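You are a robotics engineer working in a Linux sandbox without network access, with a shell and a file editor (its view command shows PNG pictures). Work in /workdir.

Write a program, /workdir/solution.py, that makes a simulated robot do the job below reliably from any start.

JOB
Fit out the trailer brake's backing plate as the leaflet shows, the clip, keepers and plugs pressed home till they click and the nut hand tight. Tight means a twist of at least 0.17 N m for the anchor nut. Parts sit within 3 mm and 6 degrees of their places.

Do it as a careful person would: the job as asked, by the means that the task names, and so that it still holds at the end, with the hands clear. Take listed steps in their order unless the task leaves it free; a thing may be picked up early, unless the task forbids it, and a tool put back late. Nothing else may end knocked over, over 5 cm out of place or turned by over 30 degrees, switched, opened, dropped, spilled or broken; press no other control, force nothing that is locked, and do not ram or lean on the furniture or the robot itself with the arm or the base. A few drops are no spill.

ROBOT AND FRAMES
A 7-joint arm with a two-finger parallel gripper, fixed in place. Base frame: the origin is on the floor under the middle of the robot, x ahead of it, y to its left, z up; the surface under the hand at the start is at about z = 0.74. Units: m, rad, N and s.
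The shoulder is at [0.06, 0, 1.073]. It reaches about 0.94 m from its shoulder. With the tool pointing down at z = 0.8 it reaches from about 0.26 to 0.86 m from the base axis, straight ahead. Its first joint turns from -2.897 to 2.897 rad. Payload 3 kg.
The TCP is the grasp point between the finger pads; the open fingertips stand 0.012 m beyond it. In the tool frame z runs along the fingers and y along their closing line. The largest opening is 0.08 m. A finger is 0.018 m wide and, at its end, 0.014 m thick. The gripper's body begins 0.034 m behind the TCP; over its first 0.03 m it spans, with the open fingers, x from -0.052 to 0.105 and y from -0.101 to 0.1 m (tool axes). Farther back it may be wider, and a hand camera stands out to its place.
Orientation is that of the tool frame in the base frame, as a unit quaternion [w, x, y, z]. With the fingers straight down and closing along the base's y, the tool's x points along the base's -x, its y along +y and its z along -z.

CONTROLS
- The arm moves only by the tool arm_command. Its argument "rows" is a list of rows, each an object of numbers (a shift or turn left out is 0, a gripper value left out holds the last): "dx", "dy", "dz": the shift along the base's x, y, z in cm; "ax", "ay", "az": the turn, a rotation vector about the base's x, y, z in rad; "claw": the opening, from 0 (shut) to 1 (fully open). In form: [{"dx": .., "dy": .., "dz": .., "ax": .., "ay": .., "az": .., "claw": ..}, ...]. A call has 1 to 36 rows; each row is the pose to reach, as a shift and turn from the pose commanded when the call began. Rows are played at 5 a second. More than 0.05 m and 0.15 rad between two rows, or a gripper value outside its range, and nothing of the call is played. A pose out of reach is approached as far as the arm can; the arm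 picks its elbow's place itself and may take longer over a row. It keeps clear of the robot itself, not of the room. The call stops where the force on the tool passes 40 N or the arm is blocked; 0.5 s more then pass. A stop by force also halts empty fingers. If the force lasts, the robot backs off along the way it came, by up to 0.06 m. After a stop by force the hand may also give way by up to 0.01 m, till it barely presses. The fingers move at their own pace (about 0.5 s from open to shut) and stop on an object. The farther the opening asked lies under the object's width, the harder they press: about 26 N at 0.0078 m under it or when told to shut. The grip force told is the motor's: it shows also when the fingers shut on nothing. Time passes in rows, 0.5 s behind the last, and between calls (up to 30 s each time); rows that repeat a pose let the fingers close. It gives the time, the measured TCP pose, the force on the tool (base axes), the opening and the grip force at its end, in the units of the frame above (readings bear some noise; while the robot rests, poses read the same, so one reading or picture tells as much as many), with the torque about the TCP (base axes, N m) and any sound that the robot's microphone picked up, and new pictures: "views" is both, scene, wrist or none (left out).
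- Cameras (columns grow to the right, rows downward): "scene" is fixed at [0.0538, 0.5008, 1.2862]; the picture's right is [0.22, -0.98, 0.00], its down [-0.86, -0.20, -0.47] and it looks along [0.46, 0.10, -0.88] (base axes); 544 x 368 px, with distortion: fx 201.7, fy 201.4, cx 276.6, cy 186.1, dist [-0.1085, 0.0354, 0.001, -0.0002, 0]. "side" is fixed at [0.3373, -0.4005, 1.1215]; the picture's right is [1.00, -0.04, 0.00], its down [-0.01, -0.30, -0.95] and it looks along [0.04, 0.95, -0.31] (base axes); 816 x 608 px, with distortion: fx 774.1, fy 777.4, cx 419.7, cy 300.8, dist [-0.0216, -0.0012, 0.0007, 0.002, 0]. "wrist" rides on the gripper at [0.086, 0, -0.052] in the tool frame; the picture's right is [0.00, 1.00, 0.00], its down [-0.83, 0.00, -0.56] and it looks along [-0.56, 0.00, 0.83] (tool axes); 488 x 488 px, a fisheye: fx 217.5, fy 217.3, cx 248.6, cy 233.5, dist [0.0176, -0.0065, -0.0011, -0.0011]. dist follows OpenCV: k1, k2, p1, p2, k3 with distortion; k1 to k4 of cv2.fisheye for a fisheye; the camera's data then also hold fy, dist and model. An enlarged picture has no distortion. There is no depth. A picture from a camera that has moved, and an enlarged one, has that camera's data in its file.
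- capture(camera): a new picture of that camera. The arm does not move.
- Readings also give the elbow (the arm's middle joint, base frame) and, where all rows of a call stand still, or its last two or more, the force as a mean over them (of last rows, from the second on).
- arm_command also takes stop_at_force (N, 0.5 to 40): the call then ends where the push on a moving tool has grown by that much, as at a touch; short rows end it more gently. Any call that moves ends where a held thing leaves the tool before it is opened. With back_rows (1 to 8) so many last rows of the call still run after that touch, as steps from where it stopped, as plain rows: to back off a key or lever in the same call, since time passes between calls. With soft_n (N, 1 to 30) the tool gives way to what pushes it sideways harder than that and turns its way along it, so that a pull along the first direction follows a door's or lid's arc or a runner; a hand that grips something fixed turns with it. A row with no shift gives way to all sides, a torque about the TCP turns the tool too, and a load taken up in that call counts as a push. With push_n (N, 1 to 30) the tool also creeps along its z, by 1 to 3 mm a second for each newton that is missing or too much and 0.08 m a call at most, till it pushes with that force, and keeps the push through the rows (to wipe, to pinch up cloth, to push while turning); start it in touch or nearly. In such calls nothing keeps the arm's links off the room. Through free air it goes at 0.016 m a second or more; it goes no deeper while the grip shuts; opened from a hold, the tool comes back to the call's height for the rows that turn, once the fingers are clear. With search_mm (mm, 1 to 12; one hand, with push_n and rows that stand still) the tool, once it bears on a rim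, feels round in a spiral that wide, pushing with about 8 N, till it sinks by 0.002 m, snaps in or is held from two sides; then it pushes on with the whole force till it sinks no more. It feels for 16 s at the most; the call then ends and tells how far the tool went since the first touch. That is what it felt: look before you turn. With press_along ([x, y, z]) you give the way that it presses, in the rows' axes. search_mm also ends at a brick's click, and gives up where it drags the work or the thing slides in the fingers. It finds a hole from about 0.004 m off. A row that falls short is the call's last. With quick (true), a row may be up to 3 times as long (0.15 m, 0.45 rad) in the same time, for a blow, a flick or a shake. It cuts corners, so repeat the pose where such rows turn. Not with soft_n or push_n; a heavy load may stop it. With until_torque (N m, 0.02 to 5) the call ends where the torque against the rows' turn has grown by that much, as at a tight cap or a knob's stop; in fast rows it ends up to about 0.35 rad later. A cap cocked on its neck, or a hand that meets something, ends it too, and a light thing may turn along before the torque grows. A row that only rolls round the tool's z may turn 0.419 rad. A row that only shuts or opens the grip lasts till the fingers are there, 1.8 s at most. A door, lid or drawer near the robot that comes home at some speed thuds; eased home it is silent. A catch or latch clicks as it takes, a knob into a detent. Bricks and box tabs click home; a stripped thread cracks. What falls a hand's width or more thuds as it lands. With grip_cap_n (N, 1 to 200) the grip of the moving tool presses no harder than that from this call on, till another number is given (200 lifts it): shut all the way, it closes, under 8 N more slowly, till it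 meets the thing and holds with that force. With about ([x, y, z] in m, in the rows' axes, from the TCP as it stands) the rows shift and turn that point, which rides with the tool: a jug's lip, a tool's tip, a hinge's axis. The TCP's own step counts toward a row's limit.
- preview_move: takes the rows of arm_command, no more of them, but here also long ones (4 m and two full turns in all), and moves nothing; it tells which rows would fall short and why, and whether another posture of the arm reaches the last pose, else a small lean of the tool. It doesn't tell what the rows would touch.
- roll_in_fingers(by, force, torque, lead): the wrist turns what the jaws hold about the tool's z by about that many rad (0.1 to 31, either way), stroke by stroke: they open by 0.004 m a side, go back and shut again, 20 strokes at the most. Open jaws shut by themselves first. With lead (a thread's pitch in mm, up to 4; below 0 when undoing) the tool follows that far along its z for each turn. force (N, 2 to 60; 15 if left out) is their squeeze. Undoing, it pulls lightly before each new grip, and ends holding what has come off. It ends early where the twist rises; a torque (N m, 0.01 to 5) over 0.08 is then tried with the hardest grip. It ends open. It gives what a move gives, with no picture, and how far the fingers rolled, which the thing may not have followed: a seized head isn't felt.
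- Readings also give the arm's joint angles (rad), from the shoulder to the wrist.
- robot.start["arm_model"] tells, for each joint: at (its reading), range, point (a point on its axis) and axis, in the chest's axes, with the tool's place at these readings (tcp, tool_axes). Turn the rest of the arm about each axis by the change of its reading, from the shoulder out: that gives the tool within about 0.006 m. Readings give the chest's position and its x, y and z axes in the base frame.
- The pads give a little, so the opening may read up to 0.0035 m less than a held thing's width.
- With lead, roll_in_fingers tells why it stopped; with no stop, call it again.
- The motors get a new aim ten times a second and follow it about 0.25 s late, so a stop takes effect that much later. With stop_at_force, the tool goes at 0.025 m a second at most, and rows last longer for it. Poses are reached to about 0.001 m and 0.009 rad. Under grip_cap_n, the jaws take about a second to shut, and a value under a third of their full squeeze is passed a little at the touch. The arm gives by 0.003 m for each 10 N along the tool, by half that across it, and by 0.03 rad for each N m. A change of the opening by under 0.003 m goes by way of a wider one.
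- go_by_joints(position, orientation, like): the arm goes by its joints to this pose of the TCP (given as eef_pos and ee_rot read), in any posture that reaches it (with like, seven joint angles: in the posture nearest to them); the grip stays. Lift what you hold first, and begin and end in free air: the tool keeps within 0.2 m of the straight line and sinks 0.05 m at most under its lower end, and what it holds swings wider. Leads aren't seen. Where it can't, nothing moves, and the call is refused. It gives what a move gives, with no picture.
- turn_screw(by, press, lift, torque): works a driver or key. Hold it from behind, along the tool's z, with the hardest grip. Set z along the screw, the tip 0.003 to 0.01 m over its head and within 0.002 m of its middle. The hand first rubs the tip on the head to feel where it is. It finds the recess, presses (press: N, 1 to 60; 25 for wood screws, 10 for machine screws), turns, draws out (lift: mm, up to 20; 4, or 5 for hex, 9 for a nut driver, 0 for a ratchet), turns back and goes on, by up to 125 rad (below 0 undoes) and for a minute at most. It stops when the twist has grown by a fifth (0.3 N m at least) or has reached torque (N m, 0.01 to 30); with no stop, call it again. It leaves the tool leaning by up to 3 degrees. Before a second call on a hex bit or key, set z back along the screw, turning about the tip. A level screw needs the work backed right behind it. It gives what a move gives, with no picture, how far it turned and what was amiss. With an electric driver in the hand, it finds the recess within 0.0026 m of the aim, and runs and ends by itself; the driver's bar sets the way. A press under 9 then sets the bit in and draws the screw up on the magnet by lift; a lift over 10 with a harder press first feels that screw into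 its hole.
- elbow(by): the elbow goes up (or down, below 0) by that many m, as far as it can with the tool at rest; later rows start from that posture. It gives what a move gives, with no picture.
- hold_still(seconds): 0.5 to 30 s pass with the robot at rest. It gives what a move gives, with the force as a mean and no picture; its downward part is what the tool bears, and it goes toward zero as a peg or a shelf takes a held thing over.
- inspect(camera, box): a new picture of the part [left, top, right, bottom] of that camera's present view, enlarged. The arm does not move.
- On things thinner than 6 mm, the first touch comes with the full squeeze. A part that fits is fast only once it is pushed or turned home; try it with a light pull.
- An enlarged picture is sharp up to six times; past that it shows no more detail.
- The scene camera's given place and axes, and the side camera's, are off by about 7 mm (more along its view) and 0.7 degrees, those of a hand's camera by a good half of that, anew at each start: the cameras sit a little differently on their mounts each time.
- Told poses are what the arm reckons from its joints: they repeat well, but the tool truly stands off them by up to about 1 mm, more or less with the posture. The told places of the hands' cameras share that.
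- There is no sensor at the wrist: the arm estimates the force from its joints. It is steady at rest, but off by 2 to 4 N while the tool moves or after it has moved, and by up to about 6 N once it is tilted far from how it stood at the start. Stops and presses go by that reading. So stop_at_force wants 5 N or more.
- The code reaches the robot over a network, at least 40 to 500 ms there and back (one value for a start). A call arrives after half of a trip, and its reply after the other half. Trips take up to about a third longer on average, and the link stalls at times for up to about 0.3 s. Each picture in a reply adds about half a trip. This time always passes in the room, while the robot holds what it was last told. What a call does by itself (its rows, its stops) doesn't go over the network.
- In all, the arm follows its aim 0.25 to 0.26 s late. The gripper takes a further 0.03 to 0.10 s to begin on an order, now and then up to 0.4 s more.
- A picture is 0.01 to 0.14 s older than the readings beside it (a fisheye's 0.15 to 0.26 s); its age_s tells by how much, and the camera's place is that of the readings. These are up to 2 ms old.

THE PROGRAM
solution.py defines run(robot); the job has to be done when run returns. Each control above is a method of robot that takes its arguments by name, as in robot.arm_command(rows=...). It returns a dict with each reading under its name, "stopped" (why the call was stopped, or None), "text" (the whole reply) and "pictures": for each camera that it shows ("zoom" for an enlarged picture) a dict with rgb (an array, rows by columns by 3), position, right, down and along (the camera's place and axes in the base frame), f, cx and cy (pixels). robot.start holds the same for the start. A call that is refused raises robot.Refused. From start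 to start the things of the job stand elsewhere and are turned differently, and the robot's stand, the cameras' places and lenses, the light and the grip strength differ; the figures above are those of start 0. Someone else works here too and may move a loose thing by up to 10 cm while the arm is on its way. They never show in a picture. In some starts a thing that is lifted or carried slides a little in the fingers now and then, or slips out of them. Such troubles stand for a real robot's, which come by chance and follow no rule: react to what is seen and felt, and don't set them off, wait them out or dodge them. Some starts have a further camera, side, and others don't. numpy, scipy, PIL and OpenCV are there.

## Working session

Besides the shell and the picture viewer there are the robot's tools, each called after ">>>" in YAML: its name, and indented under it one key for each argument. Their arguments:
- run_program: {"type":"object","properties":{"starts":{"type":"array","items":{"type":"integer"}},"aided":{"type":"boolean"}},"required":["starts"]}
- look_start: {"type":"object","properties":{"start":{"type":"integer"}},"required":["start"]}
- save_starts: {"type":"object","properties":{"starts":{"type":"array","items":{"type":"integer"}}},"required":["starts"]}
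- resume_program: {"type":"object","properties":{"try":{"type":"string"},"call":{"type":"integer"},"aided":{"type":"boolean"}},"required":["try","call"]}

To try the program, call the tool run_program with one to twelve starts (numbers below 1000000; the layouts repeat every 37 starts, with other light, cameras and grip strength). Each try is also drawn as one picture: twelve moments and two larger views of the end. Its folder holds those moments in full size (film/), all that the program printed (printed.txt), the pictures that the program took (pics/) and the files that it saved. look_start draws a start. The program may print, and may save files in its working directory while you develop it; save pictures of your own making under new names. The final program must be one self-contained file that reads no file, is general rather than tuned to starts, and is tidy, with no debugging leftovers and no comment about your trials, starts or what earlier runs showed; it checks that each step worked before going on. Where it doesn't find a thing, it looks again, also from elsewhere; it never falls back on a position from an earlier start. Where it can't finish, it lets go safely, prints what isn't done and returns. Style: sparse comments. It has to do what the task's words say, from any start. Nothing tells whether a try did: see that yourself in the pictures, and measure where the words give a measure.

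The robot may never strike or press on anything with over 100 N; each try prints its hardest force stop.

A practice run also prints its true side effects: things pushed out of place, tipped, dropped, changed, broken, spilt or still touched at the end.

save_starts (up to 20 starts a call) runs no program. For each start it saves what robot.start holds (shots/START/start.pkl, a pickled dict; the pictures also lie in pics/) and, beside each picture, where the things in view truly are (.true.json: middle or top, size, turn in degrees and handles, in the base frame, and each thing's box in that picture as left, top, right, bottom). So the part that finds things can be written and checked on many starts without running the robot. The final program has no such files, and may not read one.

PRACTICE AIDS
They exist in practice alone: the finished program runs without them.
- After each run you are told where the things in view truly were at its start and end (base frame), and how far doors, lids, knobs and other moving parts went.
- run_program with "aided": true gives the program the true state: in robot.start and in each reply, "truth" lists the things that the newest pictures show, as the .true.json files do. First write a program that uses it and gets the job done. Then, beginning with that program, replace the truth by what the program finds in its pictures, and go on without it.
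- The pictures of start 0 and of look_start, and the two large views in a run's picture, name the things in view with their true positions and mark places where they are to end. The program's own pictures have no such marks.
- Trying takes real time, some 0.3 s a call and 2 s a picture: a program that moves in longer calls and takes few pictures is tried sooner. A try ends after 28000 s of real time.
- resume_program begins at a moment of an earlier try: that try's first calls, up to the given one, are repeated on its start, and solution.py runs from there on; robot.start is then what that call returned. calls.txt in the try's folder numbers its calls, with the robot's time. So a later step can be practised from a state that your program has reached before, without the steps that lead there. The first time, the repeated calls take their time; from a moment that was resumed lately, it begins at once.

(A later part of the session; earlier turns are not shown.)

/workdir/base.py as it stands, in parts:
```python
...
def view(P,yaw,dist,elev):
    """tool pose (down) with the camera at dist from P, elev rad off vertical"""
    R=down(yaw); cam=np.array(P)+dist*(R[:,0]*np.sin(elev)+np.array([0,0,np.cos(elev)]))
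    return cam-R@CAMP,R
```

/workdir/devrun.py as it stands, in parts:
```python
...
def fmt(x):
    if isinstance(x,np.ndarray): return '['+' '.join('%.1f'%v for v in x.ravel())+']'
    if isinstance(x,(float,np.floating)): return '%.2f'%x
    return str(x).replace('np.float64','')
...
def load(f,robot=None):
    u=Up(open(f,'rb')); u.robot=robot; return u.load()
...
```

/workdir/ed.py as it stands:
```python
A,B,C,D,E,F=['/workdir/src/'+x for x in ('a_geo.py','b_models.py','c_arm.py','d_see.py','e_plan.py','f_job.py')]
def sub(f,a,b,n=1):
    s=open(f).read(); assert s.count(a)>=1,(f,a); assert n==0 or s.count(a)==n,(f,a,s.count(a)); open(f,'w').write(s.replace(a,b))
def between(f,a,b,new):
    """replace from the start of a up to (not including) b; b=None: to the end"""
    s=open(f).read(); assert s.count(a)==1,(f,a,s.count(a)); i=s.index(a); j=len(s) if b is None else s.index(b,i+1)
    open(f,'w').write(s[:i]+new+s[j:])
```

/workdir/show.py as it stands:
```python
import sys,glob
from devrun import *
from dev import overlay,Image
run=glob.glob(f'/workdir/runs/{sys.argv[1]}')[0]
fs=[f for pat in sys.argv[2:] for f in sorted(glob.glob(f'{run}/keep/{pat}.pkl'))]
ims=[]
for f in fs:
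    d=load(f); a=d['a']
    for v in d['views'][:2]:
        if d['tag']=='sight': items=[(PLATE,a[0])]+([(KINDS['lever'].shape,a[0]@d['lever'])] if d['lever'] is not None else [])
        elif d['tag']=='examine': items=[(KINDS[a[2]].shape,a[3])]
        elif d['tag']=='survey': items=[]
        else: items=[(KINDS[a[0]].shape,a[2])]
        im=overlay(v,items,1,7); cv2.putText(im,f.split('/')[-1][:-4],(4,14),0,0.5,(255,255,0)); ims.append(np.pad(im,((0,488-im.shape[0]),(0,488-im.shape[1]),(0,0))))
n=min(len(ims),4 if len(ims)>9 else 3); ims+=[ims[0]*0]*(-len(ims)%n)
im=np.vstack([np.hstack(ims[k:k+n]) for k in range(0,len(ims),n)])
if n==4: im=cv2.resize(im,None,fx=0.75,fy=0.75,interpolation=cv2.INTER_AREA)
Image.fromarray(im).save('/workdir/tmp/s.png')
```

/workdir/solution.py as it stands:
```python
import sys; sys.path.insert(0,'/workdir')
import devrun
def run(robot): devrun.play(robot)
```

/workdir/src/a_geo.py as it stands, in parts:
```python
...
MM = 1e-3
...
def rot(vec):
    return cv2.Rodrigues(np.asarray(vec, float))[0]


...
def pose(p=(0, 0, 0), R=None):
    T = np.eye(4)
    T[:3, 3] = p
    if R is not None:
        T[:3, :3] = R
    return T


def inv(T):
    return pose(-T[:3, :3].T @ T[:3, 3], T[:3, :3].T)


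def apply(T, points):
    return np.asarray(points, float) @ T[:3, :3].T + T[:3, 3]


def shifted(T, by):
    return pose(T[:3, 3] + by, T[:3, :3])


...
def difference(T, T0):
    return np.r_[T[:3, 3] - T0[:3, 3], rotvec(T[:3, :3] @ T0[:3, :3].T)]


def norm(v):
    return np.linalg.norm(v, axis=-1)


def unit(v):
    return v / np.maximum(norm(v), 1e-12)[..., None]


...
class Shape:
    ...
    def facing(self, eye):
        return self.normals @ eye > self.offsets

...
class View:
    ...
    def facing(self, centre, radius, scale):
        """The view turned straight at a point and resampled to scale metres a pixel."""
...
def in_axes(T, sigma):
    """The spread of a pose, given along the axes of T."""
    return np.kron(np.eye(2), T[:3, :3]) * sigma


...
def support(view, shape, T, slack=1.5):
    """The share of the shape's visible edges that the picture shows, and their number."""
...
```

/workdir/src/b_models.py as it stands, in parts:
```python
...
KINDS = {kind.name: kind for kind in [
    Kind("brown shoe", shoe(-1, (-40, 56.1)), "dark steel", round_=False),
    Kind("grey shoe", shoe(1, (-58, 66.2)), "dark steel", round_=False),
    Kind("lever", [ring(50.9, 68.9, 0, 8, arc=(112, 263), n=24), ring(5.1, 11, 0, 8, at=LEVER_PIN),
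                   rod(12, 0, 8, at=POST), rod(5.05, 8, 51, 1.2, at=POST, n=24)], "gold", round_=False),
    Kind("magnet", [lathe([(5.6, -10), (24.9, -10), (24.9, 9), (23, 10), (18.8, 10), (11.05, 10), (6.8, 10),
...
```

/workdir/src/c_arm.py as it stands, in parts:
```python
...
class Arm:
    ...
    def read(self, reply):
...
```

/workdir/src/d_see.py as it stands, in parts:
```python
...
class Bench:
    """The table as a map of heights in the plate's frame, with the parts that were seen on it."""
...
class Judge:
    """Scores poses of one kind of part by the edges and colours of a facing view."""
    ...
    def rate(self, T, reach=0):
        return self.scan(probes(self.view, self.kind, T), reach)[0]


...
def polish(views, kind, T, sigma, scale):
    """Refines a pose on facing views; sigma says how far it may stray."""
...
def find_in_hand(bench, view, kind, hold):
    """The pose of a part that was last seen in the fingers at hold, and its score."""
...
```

View /workdir/tmp/s.png

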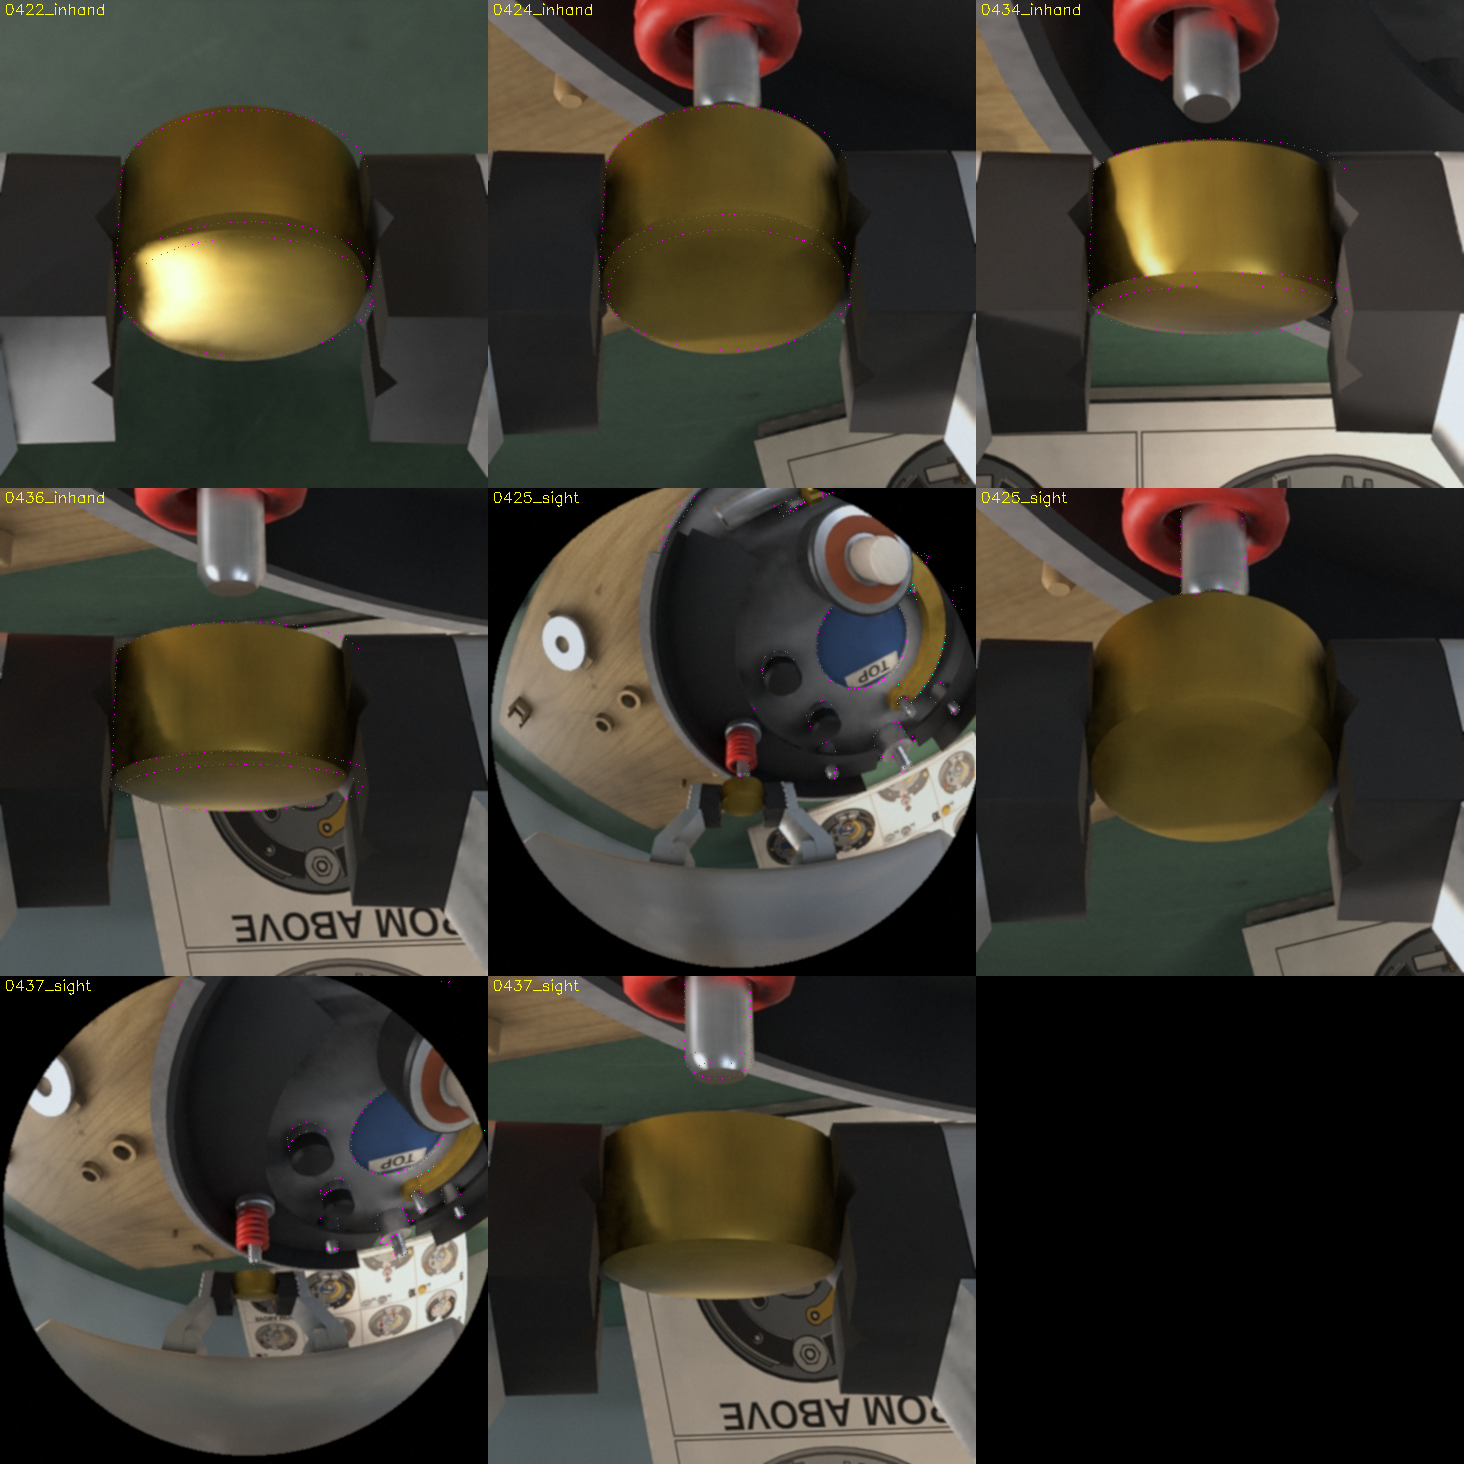

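```bash
cd /workdir && for s in 0 3 13 19; do echo == $s; grep -E "=====|in hand" runs/012_start$s/log.txt | cut -c1-110; done | head -220
```

```text
== 0
  34    43 ===== 0 lever cpu 14.23
  45    76 in hand 0.50 [-0.3 0.5 0.1 -2.3 -5.3 -6.1] 19.50
  60   106 in hand 0.50 [-0.2 0.5 1.1 -2.3 -2.2 6.3] 19.50
  62   109 in hand 0.53 [-0.2 0.2 -0.0 -2.8 -1.9 -3.6] 19.50
  70   122 ===== 1 green spring cpu 18.22
  81   141 in hand 0.54 [-1.6 -0.1 0.8 0.0 -1.2 -0.0] 21.10
  83   145 in hand 0.59 [-0.4 0.0 4.0 0.1 136.0 -0.0] 21.10
  85   147 in hand 0.59 [-1.5 0.2 1.5 0.2 -24.9 -0.0] 21.10
  92   158 ===== 2 magnet cpu 20.31
 103   177 in hand 0.60 [1.0 -0.2 0.6 -0.8 -0.5 0.0] 49.60
 105   181 in hand 0.52 [0.1 -0.0 -0.0 -0.6 0.6 -0.0] 49.60
 111   191 ===== 3 clip cpu 22.40
 122   214 in hand 0.56 [-0.5 -0.2 0.5 -0.0 -0.6 -0.0] 17.00
 138   249 in hand 0.58 [0.9 -0.1 0.4 0.0 35.2 -0.0] 17.00
 171   303 in hand 0.54 [-0.6 -0.1 0.7 -0.0 -3.4 -0.1] 17.00
 186   339 in hand 0.58 [0.1 -0.1 0.8 -0.2 122.7 0.1] 16.60
 201   372 in hand 0.28 [0.5 -0.2 0.5 -0.0 -15.9 -0.0] 17.30
 203   376 in hand 0.33 [-0.1 -0.1 0.1 -0.0 -6.5 -0.0] 17.30
 210   387 ===== 4 brown shoe cpu 42.64
 255   455 in hand 0.58 [0.7 0.3 1.6 -7.4 10.8 3.6] 8.00
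 257   460 in hand 0.47 [-0.1 0.2 0.4 -4.3 -0.2 0.5] 8.00
 265   475 ===== 5 grey shoe cpu 53.03
 277   496 in hand 0.52 [-0.3 -0.8 1.7 2.8 -5.7 4.8] 8.00
 311   542 in hand 0.49 [-0.0 -0.8 0.9 2.6 1.8 6.7] 8.00
 313   546 in hand 0.44 [-0.1 -0.2 0.2 2.0 -0.8 0.3] 8.00
 321   560 ===== 6 plug cpu 61.73
 332   580 in hand 0.61 [-0.2 -0.2 -0.5 0.0 0.6 0.1] 20.50
 347   610 in hand 0.60 [-0.4 -0.2 0.7 0.1 5.8 -0.1] 20.80
 362   643 in hand 0.63 [-0.0 -0.1 -0.0 -0.1 -4.7 0.0] 20.80
 364   648 in hand 0.59 [0.1 -0.0 -0.1 -0.1 -1.3 -0.0] 20.80
 374   664 ===== 7 plug cpu 67.19
 385   684 in hand 0.56 [-0.6 -0.2 -0.5 -0.0 5.6 0.1] 20.50
 400   715 in hand 0.46 [-0.8 -0.2 -0.0 -0.0 5.2 -0.0] 20.80
 415   747 in hand 0.61 [-1.3 -0.1 -1.0 -0.3 -1.9 -0.0] 20.80
 417   751 in hand 0.59 [-0.0 0.0 0.0 -0.2 -0.1 -0.0] 20.80
 426   766 ===== 8 adjuster cpu 73.95
 437   786 in hand 0.57 [-0.3 -0.1 -0.5 -20.3 -0.0 5.8] 5.40
 439   790 in hand 0.61 [0.2 0.0 -0.2 -8.5 -0.1 -4.0] 5.40
 447   802 ===== 9 seat cpu 75.42
 458   821 in hand 0.61 [0.1 0.0 0.3 -0.2 -17.3 0.0] 20.80
 460   825 in hand 0.63 [-0.1 0.0 0.0 -0.2 -8.8 -0.0] 20.80
 468   837 ===== 10 seat cpu 76.99
 516   901 in hand 0.58 [-0.5 -0.3 0.8 0.0 -10.2 0.0] 20.80
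 518   906 in hand 0.45 [-0.7 -0.1 -0.1 0.1 21.1 0.0] 20.80
 526   918 ===== 11 red spring cpu 85.84
 537   938 in hand 0.52 [-0.4 -0.2 -0.0 0.0 1.0 -0.0] 16.60
 539   943 in hand 0.58 [-0.0 0.0 0.1 0.0 0.4 -0.0] 16.60
 547   955 ===== 12 red spring cpu 87.45
 558   974 in hand 0.57 [-2.7 -0.1 2.4 -0.1 134.2 0.0] 16.60
 561   983 in hand 0.56 [0.6 -0.0 -0.7 -0.4 -10.5 0.0] 16.60
 570   996 ===== 13 keeper cpu 89.07
 581  1015 in hand 0.60 [-0.3 -0.1 0.9 -0.1 6.2 -0.0] 21.10
 583  1020 in hand 0.55 [0.0 0.1 -0.1 -0.1 -2.0 0.0] 21.10
 590  1030 ===== 14 keeper cpu 90.69
 601  1054 in hand 0.58 [-0.4 -0.1 -0.4 0.0 7.4 0.0] 21.10
 603  1059 in hand 0.61 [0.1 -0.1 -0.2 0.1 1.5 -0.0] 21.10
 610  1070 ===== 15 washer cpu 92.40
 621  1087 in hand 0.61 [-0.2 -0.1 0.7 -0.6 -7.2 -0.0] 42.60
 623  1092 in hand 0.42 [-0.8 0.2 0.4 -0.4 -8.9 0.0] 42.60
 630  1102 ===== 16 nut cpu 94.04
 642  1124 in hand 0.55 [0.3 -0.2 1.4 -0.1 118.6 -0.2] 21.40
 657  1154 in hand 0.50 [0.3 -0.2 0.9 0.0 -0.7 -0.2] 21.40
 659  1159 in hand 0.43 [-0.1 -0.0 -0.0 0.1 -5.5 -0.2] 21.40
== 3
  34    38 ===== 0 lever cpu 14.00
  45    70 in hand 0.53 [-0.1 0.3 0.4 4.5 1.9 -3.6] 19.40
  47    73 in hand 0.53 [0.4 0.3 -0.5 -0.2 6.2 -0.4] 19.40
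  55    86 ===== 1 green spring cpu 16.27
  66   102 in hand 0.68 [-2.3 0.2 1.8 -0.4 -5.6 -0.0] 20.90
  68   106 in hand 0.63 [-1.8 0.3 1.1 0.1 -7.1 0.0] 20.90
  75   114 in hand 0.60 [1.2 -0.2 -1.8 0.0 -167.3 0.0] 20.90
  77   118 in hand 0.56 [-0.2 -0.0 0.1 -0.0 6.7 -0.0] 20.90
  86   130 ===== 2 magnet cpu 18.89
  99   149 in hand 0.67 [-0.7 -0.0 -0.3 -0.4 6.0 -0.0] 49.80
 101   153 in hand 0.52 [0.1 0.0 -0.1 0.1 -0.0 -0.0] 49.80
 109   165 ===== 3 clip cpu 20.99
 123   186 in hand 0.28 [1.0 -0.0 0.0 -0.0 -24.1 0.0] 17.10
 125   190 in hand 0.34 [-0.4 -0.1 0.4 -0.1 2.5 -0.0] 17.10
 132   200 ===== 4 brown shoe cpu 23.28
 145   221 in hand 0.54 [0.2 -0.3 1.4 6.0 9.6 4.2] 8.00
 147   226 in hand 0.46 [-0.4 0.1 -0.1 -1.5 -0.8 5.8] 8.00
 155   239 ===== 5 grey shoe cpu 26.58
 166   257 in hand 0.57 [0.0 -0.6 1.0 9.8 -5.3 1.1] 8.00
 168   261 in hand 0.46 [-0.3 -0.2 0.4 2.7 -1.6 5.8] 8.00
 178   277 ===== 6 plug cpu 29.56
 189   302 in hand 0.59 [-1.1 0.1 0.1 0.1 1.7 -0.0] 20.50
 208   347 in hand 0.60 [-0.5 0.1 0.5 -0.1 -16.2 0.1] 20.50
 227   387 in hand 0.52 [-1.1 0.0 0.4 -0.2 -5.6 0.0] 20.50
 230   395 in hand 0.43 [0.2 -0.0 -0.2 -0.1 -3.4 0.0] 20.50
 240   410 ===== 7 plug cpu 36.03
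 254   434 in hand 0.52 [-0.7 0.0 0.6 0.1 -0.8 -0.0] 20.50
 256   439 in hand 0.54 [0.0 -0.1 0.0 0.1 -3.0 -0.0] 20.50
 266   454 ===== 8 adjuster cpu 37.69
 280   476 in hand 0.55 [0.4 0.1 -0.2 -4.7 0.0 0.3] 5.30
 282   482 in hand 0.63 [0.3 0.0 -0.0 -1.0 -0.0 -1.0] 5.30
 290   493 ===== 9 seat cpu 39.35
 304   514 in hand 0.57 [-0.5 -0.0 -0.2 0.1 -13.3 -0.0] 20.50
 306   518 in hand 0.62 [-0.2 0.0 0.2 0.0 -9.9 -0.0] 20.50
 314   529 ===== 10 seat cpu 41.03
 328   551 in hand 0.53 [-0.7 0.1 -0.4 0.0 -5.2 -0.0] 20.50
 330   556 in hand 0.59 [-0.4 -0.1 -0.0 -0.0 21.8 0.0] 20.50
 338   567 ===== 11 red spring cpu 42.69
 352   588 in hand 0.52 [0.0 -0.1 0.0 -0.0 -11.3 -0.0] 16.30
 354   593 in hand 0.54 [0.1 0.1 -0.5 0.1 -2.2 0.0] 16.30
 362   604 ===== 12 red spring cpu 44.26
 376   626 in hand 0.59 [-0.5 0.1 0.6 0.1 -1.5 0.0] 16.30
 378   631 in hand 0.61 [-0.6 0.1 0.3 -0.1 -3.3 -0.0] 16.30
 386   642 ===== 13 keeper cpu 45.80
 400   662 in hand 0.54 [-1.0 0.1 0.1 -0.1 13.1 0.0] 21.30
 402   666 in hand 0.55 [0.0 0.2 -0.1 0.0 -7.9 0.0] 21.30
 408   675 ===== 14 keeper cpu 47.57
 422   699 in hand 0.60 [2.3 0.4 -2.2 0.1 125.3 -0.0] 21.30
 424   703 in hand 0.60 [0.4 0.0 -0.3 -0.0 -17.7 -0.0] 21.30
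 434   715 in hand 0.58 [2.3 0.3 -2.5 -0.1 283.9 0.0] 21.30
 436   718 in hand 0.61 [-0.1 0.0 0.0 -0.1 0.3 0.0] 21.30
 446   738 ===== 15 washer cpu 49.96
 460   761 in hand 0.60 [0.3 -0.0 0.8 -0.3 -3.7 -0.0] 42.60
 462   766 in hand 0.46 [-0.6 0.2 0.3 0.0 -7.9 0.0] 42.60
 470   776 ===== 16 nut cpu 51.54
 484   798 in hand 0.57 [-0.1 -0.0 0.3 -0.1 -2.1 -0.1] 21.30
 486   802 in hand 0.48 [0.1 -0.0 -0.1 -0.1 -3.9 -0.0] 21.30
== 13
  34    38 ===== 0 lever cpu 14.10
  45    70 in hand 0.50 [-0.2 0.3 0.2 -3.6 -3.2 2.5] 19.60
  47    73 in hand 0.53 [-0.0 0.1 -0.4 0.5 -3.9 -1.0] 19.60
  55    85 ===== 1 green spring cpu 16.45
  66   101 in hand 0.57 [-3.0 -0.2 2.7 0.3 3.3 -0.0] 20.70
  68   104 in hand 0.64 [-0.4 0.1 0.3 0.1 -1.0 -0.0] 20.70
  77   117 ===== 2 magnet cpu 18.10
  88   134 in hand 0.68 [0.3 -0.4 0.3 -0.9 1.1 0.0] 49.70
  90   138 in hand 0.54 [-0.0 -0.0 -0.1 -0.1 -2.0 0.0] 49.70
  98   149 ===== 3 clip cpu 20.30
 109   167 in hand 0.52 [0.8 -0.1 -0.2 -0.0 -9.7 -0.0] 17.00
 111   171 in hand 0.30 [-0.1 -0.0 0.1 0.1 -1.9 0.0] 17.00
 118   181 ===== 4 brown shoe cpu 22.68
 129   200 in hand 0.52 [-0.1 0.1 1.5 -9.9 -9.1 -3.6] 7.80
 131   204 in hand 0.45 [-0.1 0.2 0.4 -5.4 -2.5 -0.7] 7.80
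 139   218 ===== 5 grey shoe cpu 25.84
== 19
  34    40 ===== 0 lever cpu 14.07
  46    73 in hand 0.52 [-0.4 0.5 0.6 11.1 -6.0 4.9] 19.50
  48    77 in hand 0.52 [-0.0 0.1 -0.1 1.9 -1.0 -1.0] 19.50
  56    89 ===== 1 green spring cpu 16.33
  69   118 in hand 0.76 [-0.6 -0.3 0.6 -0.0 14.8 -0.0] 21.00
  85   152 in hand 0.63 [-2.3 -0.1 1.3 0.0 -9.6 0.0] 21.30
  87   156 in hand 0.59 [-0.1 0.0 0.1 -0.0 0.6 -0.0] 21.30
  95   168 ===== 2 magnet cpu 19.78
 107   189 in hand 0.57 [-0.1 -0.2 0.5 -0.8 9.4 -0.1] 49.80
 109   193 in hand 0.51 [0.0 0.0 0.0 -1.1 4.3 -0.1] 49.80
 115   203 ===== 3 clip cpu 22.10
 128   223 in hand 0.30 [-0.2 0.0 -0.2 0.1 -10.5 -0.0] 17.40
 130   227 in hand 0.37 [-2.2 -0.1 2.0 0.0 -298.0 0.0] 17.40
 132   230 in hand 0.27 [2.3 -0.1 -2.0 -0.1 290.3 -0.0] 17.40
 134   234 in hand 0.34 [-0.1 -0.1 0.1 -0.2 -5.6 -0.0] 17.40
 141   245 ===== 4 brown shoe cpu 25.09
 154   268 in hand 0.57 [0.0 0.4 1.6 -7.0 -3.3 1.5] 7.80
 157   276 in hand 0.50 [-0.2 -0.1 0.1 3.2 -4.8 1.2] 7.80
 165   290 ===== 5 grey shoe cpu 28.39
 176   312 in hand 0.53 [-0.0 -0.9 1.5 8.4 4.3 1.9] 8.00
 178   316 in hand 0.45 [0.0 -0.1 0.0 1.1 -0.6 -0.9] 8.00
 186   330 ===== 6 plug cpu 31.34
 197   348 in hand 0.51 [-0.9 -0.1 -1.1 -0.2 -1.0 -0.0] 20.90
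 199   354 in hand 0.42 [0.0 -0.0 -0.0 0.1 -1.0 0.0] 20.90
 207   366 ===== 7 plug cpu 33.22
 218   385 in hand 0.55 [-1.1 -0.2 -1.3 0.0 5.7 -0.0] 20.90
 220   390 in hand 0.49 [0.7 -0.0 -0.8 0.1 -21.6 -0.0] 20.90
 229   404 ===== 8 adjuster cpu 34.83
 240   422 in hand 0.66 [-0.0 -0.0 0.9 -9.5 0.0 -3.0] 5.50
 242   426 in hand 0.59 [0.3 -0.0 -0.2 -4.8 0.0 -0.5] 5.50
 250   438 ===== 9 seat cpu 36.36
 261   456 in hand 0.60 [-0.1 -0.0 0.3 -0.0 -19.5 0.0] 20.90
 263   459 in hand 0.63 [-0.4 -0.0 0.4 -0.0 -2.8 -0.0] 20.90
 272   472 ===== 10 seat cpu 38.44
 283   490 in hand 0.63 [-0.7 -0.1 0.4 0.1 -12.3 -0.0] 21.00
 286   499 in hand 0.66 [-0.5 -0.4 0.0 -0.0 25.7 0.0] 21.00
 294   511 ===== 11 red spring cpu 40.56
 305   530 in hand 0.57 [-0.7 -0.1 0.9 0.1 -0.7 0.0] 16.70
 307   534 in hand 0.53 [-0.4 0.0 0.2 0.1 -8.0 -0.0] 16.70
 315   545 ===== 12 red spring cpu 41.78
 326   562 in hand 0.53 [-0.5 -0.0 0.1 -0.1 2.8 0.0] 16.90
 328   567 in hand 0.50 [-0.3 -0.2 0.1 0.1 -4.2 0.0] 16.90
 336   578 ===== 13 keeper cpu 43.06
 347   596 in hand 0.54 [-0.3 0.1 0.7 0.2 5.7 0.0] 21.00
 349   600 in hand 0.53 [0.2 -0.0 -0.2 0.2 -0.6 0.0] 21.00
 356   611 ===== 14 keeper cpu 44.71
 367   632 in hand 0.59 [-1.1 -0.2 -0.1 -0.1 12.3 0.0] 21.30
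 369   636 in hand 0.54 [-0.3 0.1 0.4 0.1 0.9 -0.0] 21.30
 376   646 ===== 15 washer cpu 46.28
 387   663 in hand 0.63 [0.0 -0.2 0.8 0.6 -0.2 0.0] 42.70
 389   667 in hand 0.54 [-0.3 -0.1 0.1 0.9 -5.3 -0.0] 42.70
 397   678 ===== 16 nut cpu 48.08
 408   697 in hand 0.43 [-0.2 -0.1 -0.3 -0.1 -0.0 0.1] 21.60
 410   701 in hand 0.49 [-0.1 -0.0 0.1 0.0 -1.2 0.1] 21.60
```

```bash
cd /workdir && cat > build.py <<'EOF'
import glob,re
out=[]
for f in sorted(glob.glob('/workdir/src/*.py')):
    out+=[l for l in open(f).read().splitlines() if not l.rstrip().endswith('# dev')]
s='\n'.join(out)+'\n'
compile(s,'solution.py','exec')
open('/workdir/final.py','w').write(s); print(len(out),'lines')
EOF
python3 build.py; cp solution.py stub.py
cat > t15.py <<'EOF'
from devrun import *
import glob
def cands(bench,view,kind,hold):
    firm = 0.004 if kind.round and kind.name != "adjuster" else 0.02
    sigma = in_axes(view.tool, [1.5 * MM, 0.7 * MM, 1.5 * MM, firm, 0.03, firm])
    c=apply(view.tool @ hold, kind.middle)
    judge = Judge(bench, view, kind, c, 0.008)
    fine=view.facing(c,1.3*kind.radius+0.008,0.3*kind.scale)
    out=[polish([view], kind, view.tool @ hold, sigma, 0.3 * kind.scale)]
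    down = unit(-view.tool[2, :3] * [1, 0, 1])
    turn = min(0.15, 0.003 / kind.radius)
    slides = [view.tool @ pose((sunk * down + aside * np.cross(Y, down)) * MM, rot(turns * turn * Y)) @ hold
              for sunk in np.arange(-3, 11, 1.5) for aside in (-2, 0, 2) for turns in (-2, -1, 0, 1, 2)]
    for fit in sorted(slides, key=lambda guess: -judge.rate(guess))[:3]:
        for _ in range(2): fit = polish([view], kind, fit, sigma, 0.3 * kind.scale)
        out.append(fit)
    return [(judge.rate(f),support(fine,kind.shape,f)[0],f) for f in out]
for pat in sys.argv[1:]:
  for f in sorted(glob.glob(f'runs/012_start{pat}_inhand.pkl')):
    d=load(f); b=Bench(d['plate']) if 'b' not in dir() or not np.allclose(b.plate,d['plate']) else b
    v=d['views'][0]; kind=KINDS[d['a'][0]]; hold=inv(v.tool)@d['a'][1]
    print(f[9:-11],kind.name,'hold',fmt(hold[:3,3]*1e3))
    for q,s,T in cands(b,v,kind,hold): print('    %.2f %.2f'%(q,s),fmt(difference(inv(v.tool)@T,hold)[[0,1,2,4]]*1e3))
EOF
export OMP_NUM_THREADS=1; python3 t15.py '0/keep/008[13]' '0/keep/0186' '0/keep/0558' '0/keep/0642' '3/keep/006[68]' '3/keep/0422' '3/keep/0434' '13/keep/0066' '19/keep/0130' '19/keep/0085'
python3 show.py 012_start0 '008[135]_inhand' '0186_inhand' '0558_inhand' '0642_inhand'
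```

```text
2075 lines
start0/keep/0081 green spring hold [0.0 0.0 7.5]
    0.54 0.90 [-1.6 -0.1 0.8 -1.2]
    0.58 0.65 [-0.9 0.4 0.9 141.8]
    0.54 0.66 [0.4 0.2 -0.1 155.3]
    0.56 0.89 [-2.6 0.0 1.4 -8.5]
start0/keep/0083 green spring hold [-1.6 -0.1 8.3]
    0.54 0.92 [-0.1 0.0 3.2 0.9]
    0.59 0.74 [-0.4 0.0 4.0 136.0]
    0.58 0.92 [-1.1 0.1 4.0 -4.4]
    0.55 0.73 [1.0 0.1 2.9 152.7]
start0/keep/0186 clip hold [-0.2 0.0 10.3]
    0.46 0.60 [0.5 0.0 -0.3 -2.3]
    0.55 0.77 [0.6 0.2 0.4 120.8]
    0.57 0.75 [1.7 0.0 -0.5 120.7]
    0.58 0.81 [0.1 -0.1 0.8 122.7]
start0/keep/0558 red spring hold [0.0 0.0 2.0]
    0.53 0.83 [-0.1 -0.2 -0.1 1.1]
    0.51 0.81 [-2.5 -0.1 2.6 -154.7]
    0.57 0.83 [-2.7 -0.1 2.4 134.2]
    0.52 0.83 [-0.1 -0.2 -0.0 1.7]
start0/keep/0642 nut hold [6.0 -0.0 9.0]
    0.47 0.87 [-0.4 -0.3 0.4 -1.6]
    0.53 0.89 [0.0 -0.2 1.7 119.3]
    0.55 0.89 [0.3 -0.2 1.4 118.6]
    0.45 0.88 [-0.5 -0.3 0.5 -2.8]
start3/keep/0066 green spring hold [0.0 0.0 7.5]
    0.61 0.85 [-0.8 0.0 0.8 2.1]
    0.68 0.96 [-2.3 0.2 1.8 -5.6]
    0.62 0.89 [-1.5 0.1 1.3 -0.8]
    0.60 0.70 [-1.4 0.2 1.4 146.5]
start3/keep/0068 green spring hold [-2.3 0.2 9.3]
    0.56 0.96 [-0.1 0.0 0.0 2.3]
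    0.63 0.91 [-1.8 0.3 1.1 -7.1]
    0.56 0.96 [-0.1 0.0 0.0 2.5]
    0.57 0.81 [1.8 0.2 -1.4 133.3]
start3/keep/0422 keeper hold [-0.0 0.0 8.6]
    0.56 0.72 [-0.6 0.1 -0.1 1.9]
    0.59 0.70 [4.0 0.6 -3.5 115.9]
    0.60 0.70 [2.3 0.4 -2.2 125.3]
    0.52 0.73 [-1.3 0.1 0.4 -20.2]
start3/keep/0434 keeper hold [2.8 0.5 6.1]
    0.31 0.40 [0.3 -0.1 0.9 5.9]
    0.55 0.71 [0.1 0.1 -1.1 283.3]
    0.56 0.64 [3.1 0.4 -3.1 289.4]
    0.58 0.69 [2.3 0.3 -2.5 283.9]
start13/keep/0066 green spring hold [-0.0 0.0 7.5]
    0.51 0.75 [-0.2 -0.2 0.9 18.5]
    0.56 0.67 [-1.1 -0.2 1.7 157.6]
    0.57 0.94 [-3.0 -0.2 2.7 3.3]
    0.50 0.71 [1.0 -0.7 -0.3 139.0]
start19/keep/0130 clip hold [-0.2 0.0 6.9]
    0.33 0.70 [-0.1 -0.1 0.1 -9.7]
    0.35 0.69 [-0.5 -0.0 0.4 -14.4]
    0.34 0.65 [0.3 -0.3 -0.2 1.1]
    0.37 0.59 [-2.2 -0.1 2.0 -298.0]
start19/keep/0085 green spring hold [-0.0 0.0 7.5]
    0.58 0.85 [-1.6 -0.1 0.8 0.4]
    0.63 0.85 [-2.3 -0.1 1.3 -9.6]
    0.58 0.72 [-1.0 -0.1 0.6 128.6]
    0.62 0.85 [-2.1 -0.1 1.2 -4.5]
```

View /workdir/tmp/s.png

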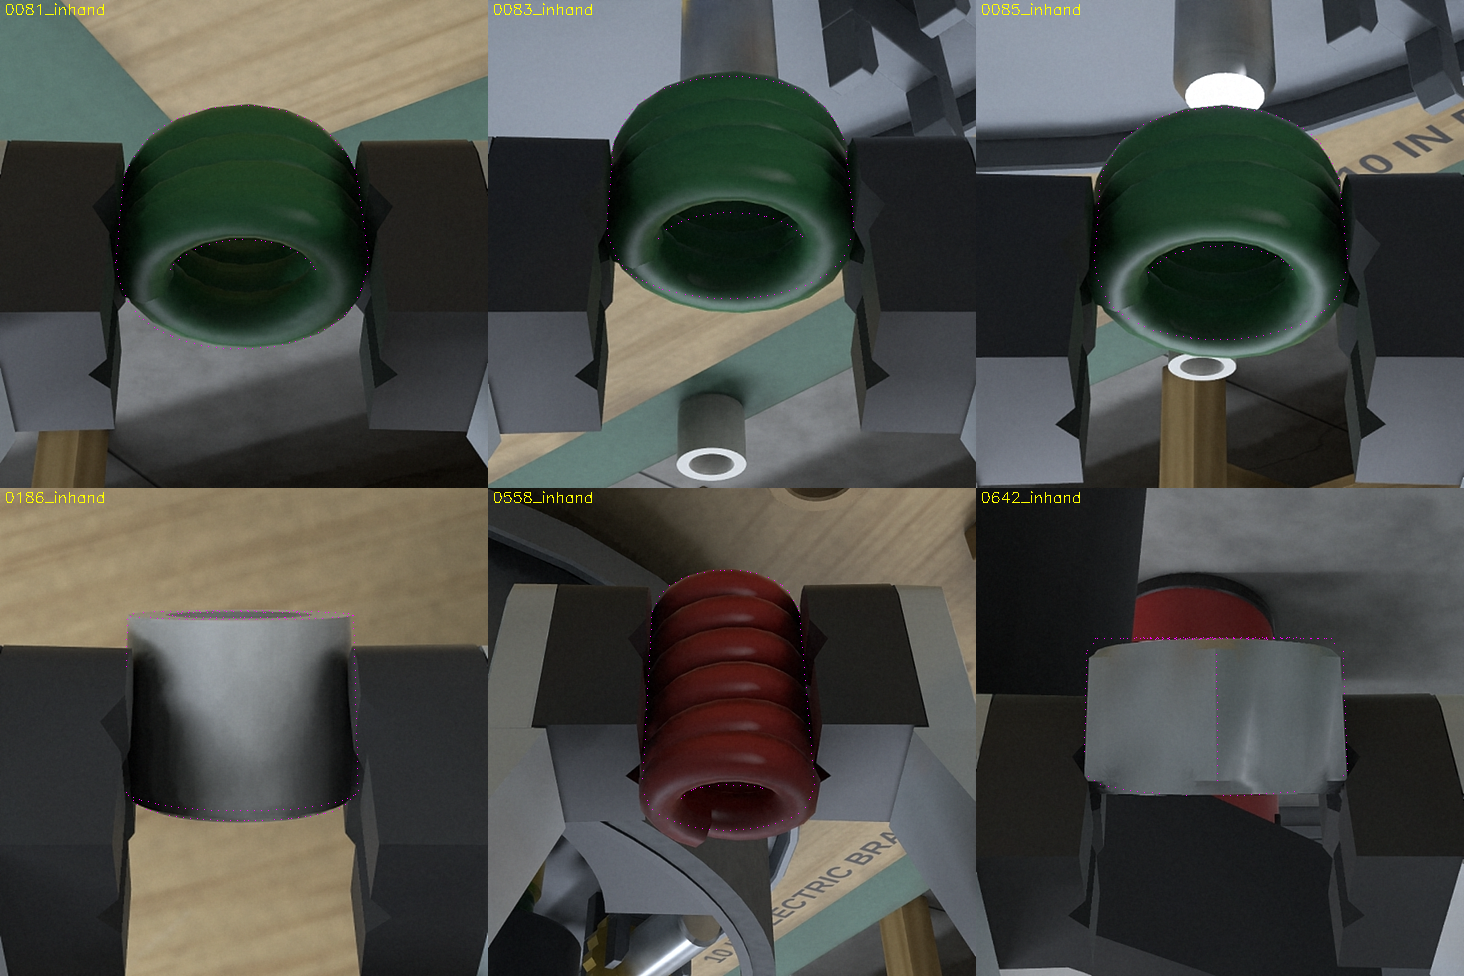

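```bash
cd /workdir && python3 - <<'EOF'
from ed import *
between(D,'def find_in_hand(',None,'''def find_in_hand(bench, view, kind, hold):
    """The pose of a part that was last seen in the fingers at hold, and the share of its edges that show."""
    firm = 0.004 if kind.round and kind.name != "adjuster" else 0.02
    sigma = in_axes(view.tool, [1.5 * MM, 0.7 * MM, 1.5 * MM, firm, 0.03, firm])
    expected = apply(view.tool @ hold, kind.middle)
    judge = Judge(bench, view, kind, expected, 0.008)
    sharp = view.facing(expected, 1.3 * kind.radius + 0.008, 0.3 * kind.scale)
    down = unit(-view.tool[2, :3] * [1, 0, 1])
    turn = min(0.15, 0.003 / kind.radius)
    slides = [view.tool @ pose(sunk * MM * down, rot(turns * turn * Y)) @ hold
              for sunk in np.arange(-4, 11) for turns in range(-3, 4)]
    fits = []
    for k, fit in enumerate([view.tool @ hold] + sorted(slides, key=lambda guess: -judge.rate(guess))[:4]):
        for _ in range(1 + (k > 0)):
            fit = polish([view], kind, fit, sigma, 0.3 * kind.scale)
        edges = support(sharp, kind.shape, fit)[0]
        fits.append((edges + 0.5 * judge.rate(fit) - 0.08 * (k > 0) - 0.2 * norm(difference(fit, view.tool @ hold)[3:]),
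                     edges, fit))
    _, edges, T = max(fits, key=lambda found: found[0])

    # One picture tells little of a small part's distance, and parts slide downward rather than sideways.
    moved_by, ray = apply(T, kind.middle) - expected, unit(expected - view.cam[:3, 3])
    across = norm(np.cross(moved_by, ray))
    axes = np.array([np.cross(Y, down) / (0.5 * MM), down / (0.5 * MM + across)]) @ view.tool[:3, :3].T
    nearer = -(axes @ ray) @ (axes @ moved_by) / (norm(axes @ ray) ** 2 + (kind.radius / 4e-5) ** 2)
    return shifted(T, nearer * ray), edges
''')
EOF
cat > t15.py <<'EOF'
from devrun import *
import glob
for run in sys.argv[1:]:
  prev=None; print(run)
  for f in sorted(glob.glob(f'runs/{run}/keep/*_inhand.pkl')+glob.glob(f'runs/{run}/keep/*_pregrasp.pkl')):
    if 'pregrasp' in f: prev=None; continue
    d=load(f); b=Bench(d['plate']) if 'b' not in dir() or not np.allclose(b.plate,d['plate']) else b
    v=d['views'][0]; kind=KINDS[d['a'][0]]; hold=inv(v.tool)@d['a'][1] if prev is None else prev
    T,q=find_in_hand(b,v,kind,hold); c=lambda T:T@pose(kind.middle)
    dd=difference(c(inv(v.tool)@T),c(hold))[[0,1,2,4]]*1e3
    print(('\n%s %s'%(f[-15:-11],kind.name) if prev is None else ' |'),'%.2f'%q,fmt(dd),end='')
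    prev=inv(v.tool)@T
  print()
EOF
export OMP_NUM_THREADS=1; python3 t15.py 012_start0 012_start13 > tmp/a.txt & python3 t15.py 012_start3 012_start19 > tmp/b.txt; wait; cat tmp/a.txt tmp/b.txt
```

```text
012_start0

0045 lever 0.73 [0.0 0.4 0.0 -5.3]
0060 lever 0.76 [-0.2 0.4 0.9 -2.2] | 0.76 [-0.1 0.1 -0.1 -1.9]
0081 green spring 0.90 [-0.1 -0.1 -0.2 -1.2] | 0.93 [-0.0 0.1 3.2 -4.3] | 0.81 [-0.1 -0.1 -0.0 -7.3]
0103 magnet 0.84 [0.2 -0.1 1.1 -0.5] | 0.88 [0.1 -0.0 -0.0 -0.6]
0122 clip 0.65 [0.1 -0.2 0.1 -0.6]
0138 clip 0.74 [0.1 -0.1 0.9 35.2]
0171 clip 0.70 [0.1 -0.1 0.2 -3.4]
0186 clip 0.77 [0.1 0.2 0.7 120.8]
0201 clip 0.64 [0.1 -0.2 0.7 -15.9] | 0.60 [0.0 -0.1 0.0 -6.7]
0255 brown shoe 0.88 [0.2 0.2 1.0 10.8] | 0.83 [-0.0 0.2 0.1 -0.5]
0277 grey shoe 0.83 [0.1 -0.7 1.5 -5.7]
0311 grey shoe 0.84 [0.4 -0.7 0.8 1.8] | 0.81 [-0.0 -0.1 -0.0 -1.1]
0332 plug 0.82 [-0.1 -0.2 -0.5 0.6]
0347 plug 0.77 [0.1 -0.2 0.3 5.8]
0362 plug 0.83 [-0.0 -0.1 -0.0 -4.7] | 0.89 [-0.0 -0.0 -0.0 -1.5]
0385 plug 0.79 [-0.1 -0.2 -0.8 5.6]
0400 plug 0.91 [-0.3 -0.2 -0.4 5.2]
0415 plug 0.83 [-0.1 -0.2 -1.9 -1.9] | 0.90 [-0.0 0.0 0.1 1.7]
0437 adjuster 0.98 [-0.2 -0.1 -0.5 0.0] | 0.89 [0.0 0.0 -0.0 -0.1]
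0458 seat 0.84 [0.1 0.0 0.3 -17.3] | 0.76 [-0.0 -0.0 -0.0 -8.3]
0516 seat 0.86 [0.1 -0.3 0.4 -10.2] | 0.86 [-0.1 0.1 -0.5 26.2]
0537 red spring 0.84 [-0.1 -0.2 -0.3 1.0] | 0.82 [0.0 -0.0 0.0 0.2]
0558 red spring 0.83 [-0.0 -0.2 -0.1 1.1] | 0.91 [0.0 0.0 0.1 3.7]
0581 keeper 0.69 [0.1 -0.1 0.6 6.2] | 0.67 [-0.0 0.1 -0.1 -0.2]
0601 keeper 0.64 [-0.1 -0.1 -0.5 7.4] | 0.65 [-0.0 -0.1 -0.1 2.5]
0621 washer 0.95 [0.1 -0.1 0.6 -7.2] | 0.88 [-0.1 0.1 -0.0 -8.2]
0642 nut 0.87 [0.0 -0.3 0.1 -1.6]
0657 nut 0.95 [0.1 -0.2 1.0 -0.7] | 0.97 [-0.0 -0.0 -0.1 -6.3]
012_start13

0045 lever 0.78 [-0.1 0.2 0.0 -3.2] | 0.82 [-0.0 0.1 -0.4 -3.3]
0066 green spring 0.75 [0.1 -0.2 0.7 18.5] | 0.74 [0.0 -0.0 0.0 7.3]
0088 magnet 0.85 [0.1 -0.4 0.4 1.1] | 0.87 [-0.0 -0.0 -0.1 -2.7]
0109 clip 0.63 [0.1 -0.1 0.3 -9.7] | 0.59 [0.0 -0.0 0.0 -5.4]
0129 brown shoe 0.82 [0.3 -0.2 0.9 -9.1] | 0.81 [0.0 0.1 0.0 -2.7]
012_start3

0045 lever 0.77 [-0.0 0.5 0.5 1.9] | 0.81 [0.1 0.3 -0.5 5.4]
0066 green spring 0.93 [0.0 0.1 0.2 -2.5] | 0.85 [0.0 0.0 0.1 8.0] | 0.92 [-0.2 0.1 -1.0 -272.8] | 0.86 [-0.0 -0.1 0.0 9.8]
0099 magnet 0.78 [-0.2 -0.0 -0.7 6.0] | 0.82 [-0.0 0.0 0.0 2.7]
0123 clip 0.74 [0.1 0.0 0.7 -24.1] | 0.67 [0.0 -0.1 0.0 0.8]
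0145 brown shoe 0.70 [0.3 -0.2 1.2 9.6] | 0.70 [0.1 0.1 0.1 1.0]
0166 grey shoe 0.87 [0.2 -0.3 0.4 -5.3] | 0.79 [0.1 -0.0 0.3 -0.8]
0189 plug 0.89 [-0.4 0.1 -0.4 1.7]
0208 plug 0.91 [0.0 0.1 0.1 -16.2]
0227 plug 0.85 [-0.1 0.0 -0.3 -5.6] | 0.73 [-0.0 -0.0 -0.0 -4.0]
0254 plug 0.83 [0.0 -0.0 0.1 -0.8] | 0.87 [0.0 -0.1 0.0 -2.6]
0280 adjuster 0.87 [0.1 0.1 0.0 0.0] | 0.92 [0.2 0.0 0.1 -0.0]
0304 seat 0.79 [-0.1 -0.0 -0.5 -13.3] | 0.71 [0.0 -0.0 0.0 -7.2]
0328 seat 0.80 [-0.1 0.0 -0.9 -5.2] | 0.85 [-0.1 -0.1 -0.3 25.7]
0352 red spring 0.91 [0.0 -0.1 0.0 -11.3] | 0.87 [-0.1 0.1 -0.4 -1.9]
0376 red spring 0.96 [0.0 0.1 0.2 -1.5] | 0.95 [0.0 0.1 0.0 2.1]
0400 keeper 0.68 [-0.1 0.1 -0.5 13.1] | 0.68 [-0.0 0.1 -0.1 1.0]
0422 keeper 0.72 [-0.1 0.0 -0.5 1.9] | 0.67 [0.0 0.1 0.1 -2.4] | 0.75 [-0.2 0.0 -0.8 330.6] | 0.74 [-0.1 -0.1 -0.1 -3.3]
0460 washer 0.90 [0.1 -0.0 0.9 -3.7] | 0.82 [-0.1 0.2 -0.1 -8.0]
0484 nut 0.86 [0.1 -0.0 0.2 -2.1] | 0.81 [-0.0 -0.0 -0.0 -3.1]
012_start19

0046 lever 0.81 [-0.2 0.8 0.8 -6.0] | 0.82 [-0.1 0.1 -0.0 -1.8]
0069 green spring 0.97 [0.1 -0.3 0.1 14.8]
0085 green spring 0.85 [-0.1 -0.1 -0.3 0.4] | 0.88 [-0.0 -0.0 0.0 6.9]
0107 magnet 0.92 [0.1 -0.2 0.4 9.4] | 0.89 [-0.0 0.0 0.0 4.6]
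0128 clip 0.69 [-0.1 0.0 -0.2 -10.5] | 0.69 [0.0 -0.0 0.1 -8.7] | 0.71 [0.0 -0.1 0.0 -1.7] | 0.69 [-0.0 -0.1 -0.0 -4.6]
0154 brown shoe 0.85 [0.0 0.3 1.1 -3.3] | 0.81 [-0.2 -0.0 0.3 -4.8]
0176 grey shoe 0.81 [0.0 -0.8 0.9 4.3] | 0.76 [-0.0 -0.1 -0.1 -0.6]
0197 plug 0.83 [-0.1 -0.1 -1.7 -1.0] | 0.79 [-0.0 -0.0 0.0 -3.1]
0218 plug 0.91 [-0.6 -0.2 -1.8 5.7] | 0.92 [-0.1 0.0 -0.1 -21.8]
0240 adjuster 0.95 [0.1 -0.0 0.9 0.0] | 0.98 [0.1 0.0 0.0 0.0]
0261 seat 0.81 [0.1 -0.0 0.2 -19.5] | 0.78 [0.0 -0.1 0.0 -2.7]
0283 seat 0.77 [-0.1 -0.1 -0.1 -12.3] | 0.81 [-0.1 -0.5 -0.3 25.4]
0305 red spring 0.89 [0.1 -0.1 0.4 -0.7] | 0.94 [-0.0 -0.0 -0.0 -8.3]
0326 red spring 0.82 [-0.1 -0.1 -0.1 2.8] | 0.77 [-0.0 -0.2 -0.1 -4.7]
0347 keeper 0.70 [0.1 0.0 0.4 5.7] | 0.72 [-0.0 -0.0 -0.0 2.2]
0367 keeper 0.72 [-0.2 -0.2 -0.8 12.3] | 0.65 [0.0 0.1 0.1 9.3]
0387 washer 0.93 [0.1 -0.2 0.8 -0.2] | 0.92 [-0.1 -0.1 -0.0 -4.6]
0408 nut 0.85 [-0.1 -0.1 -0.4 -0.0] | 0.88 [0.0 -0.0 0.0 -0.7]
```

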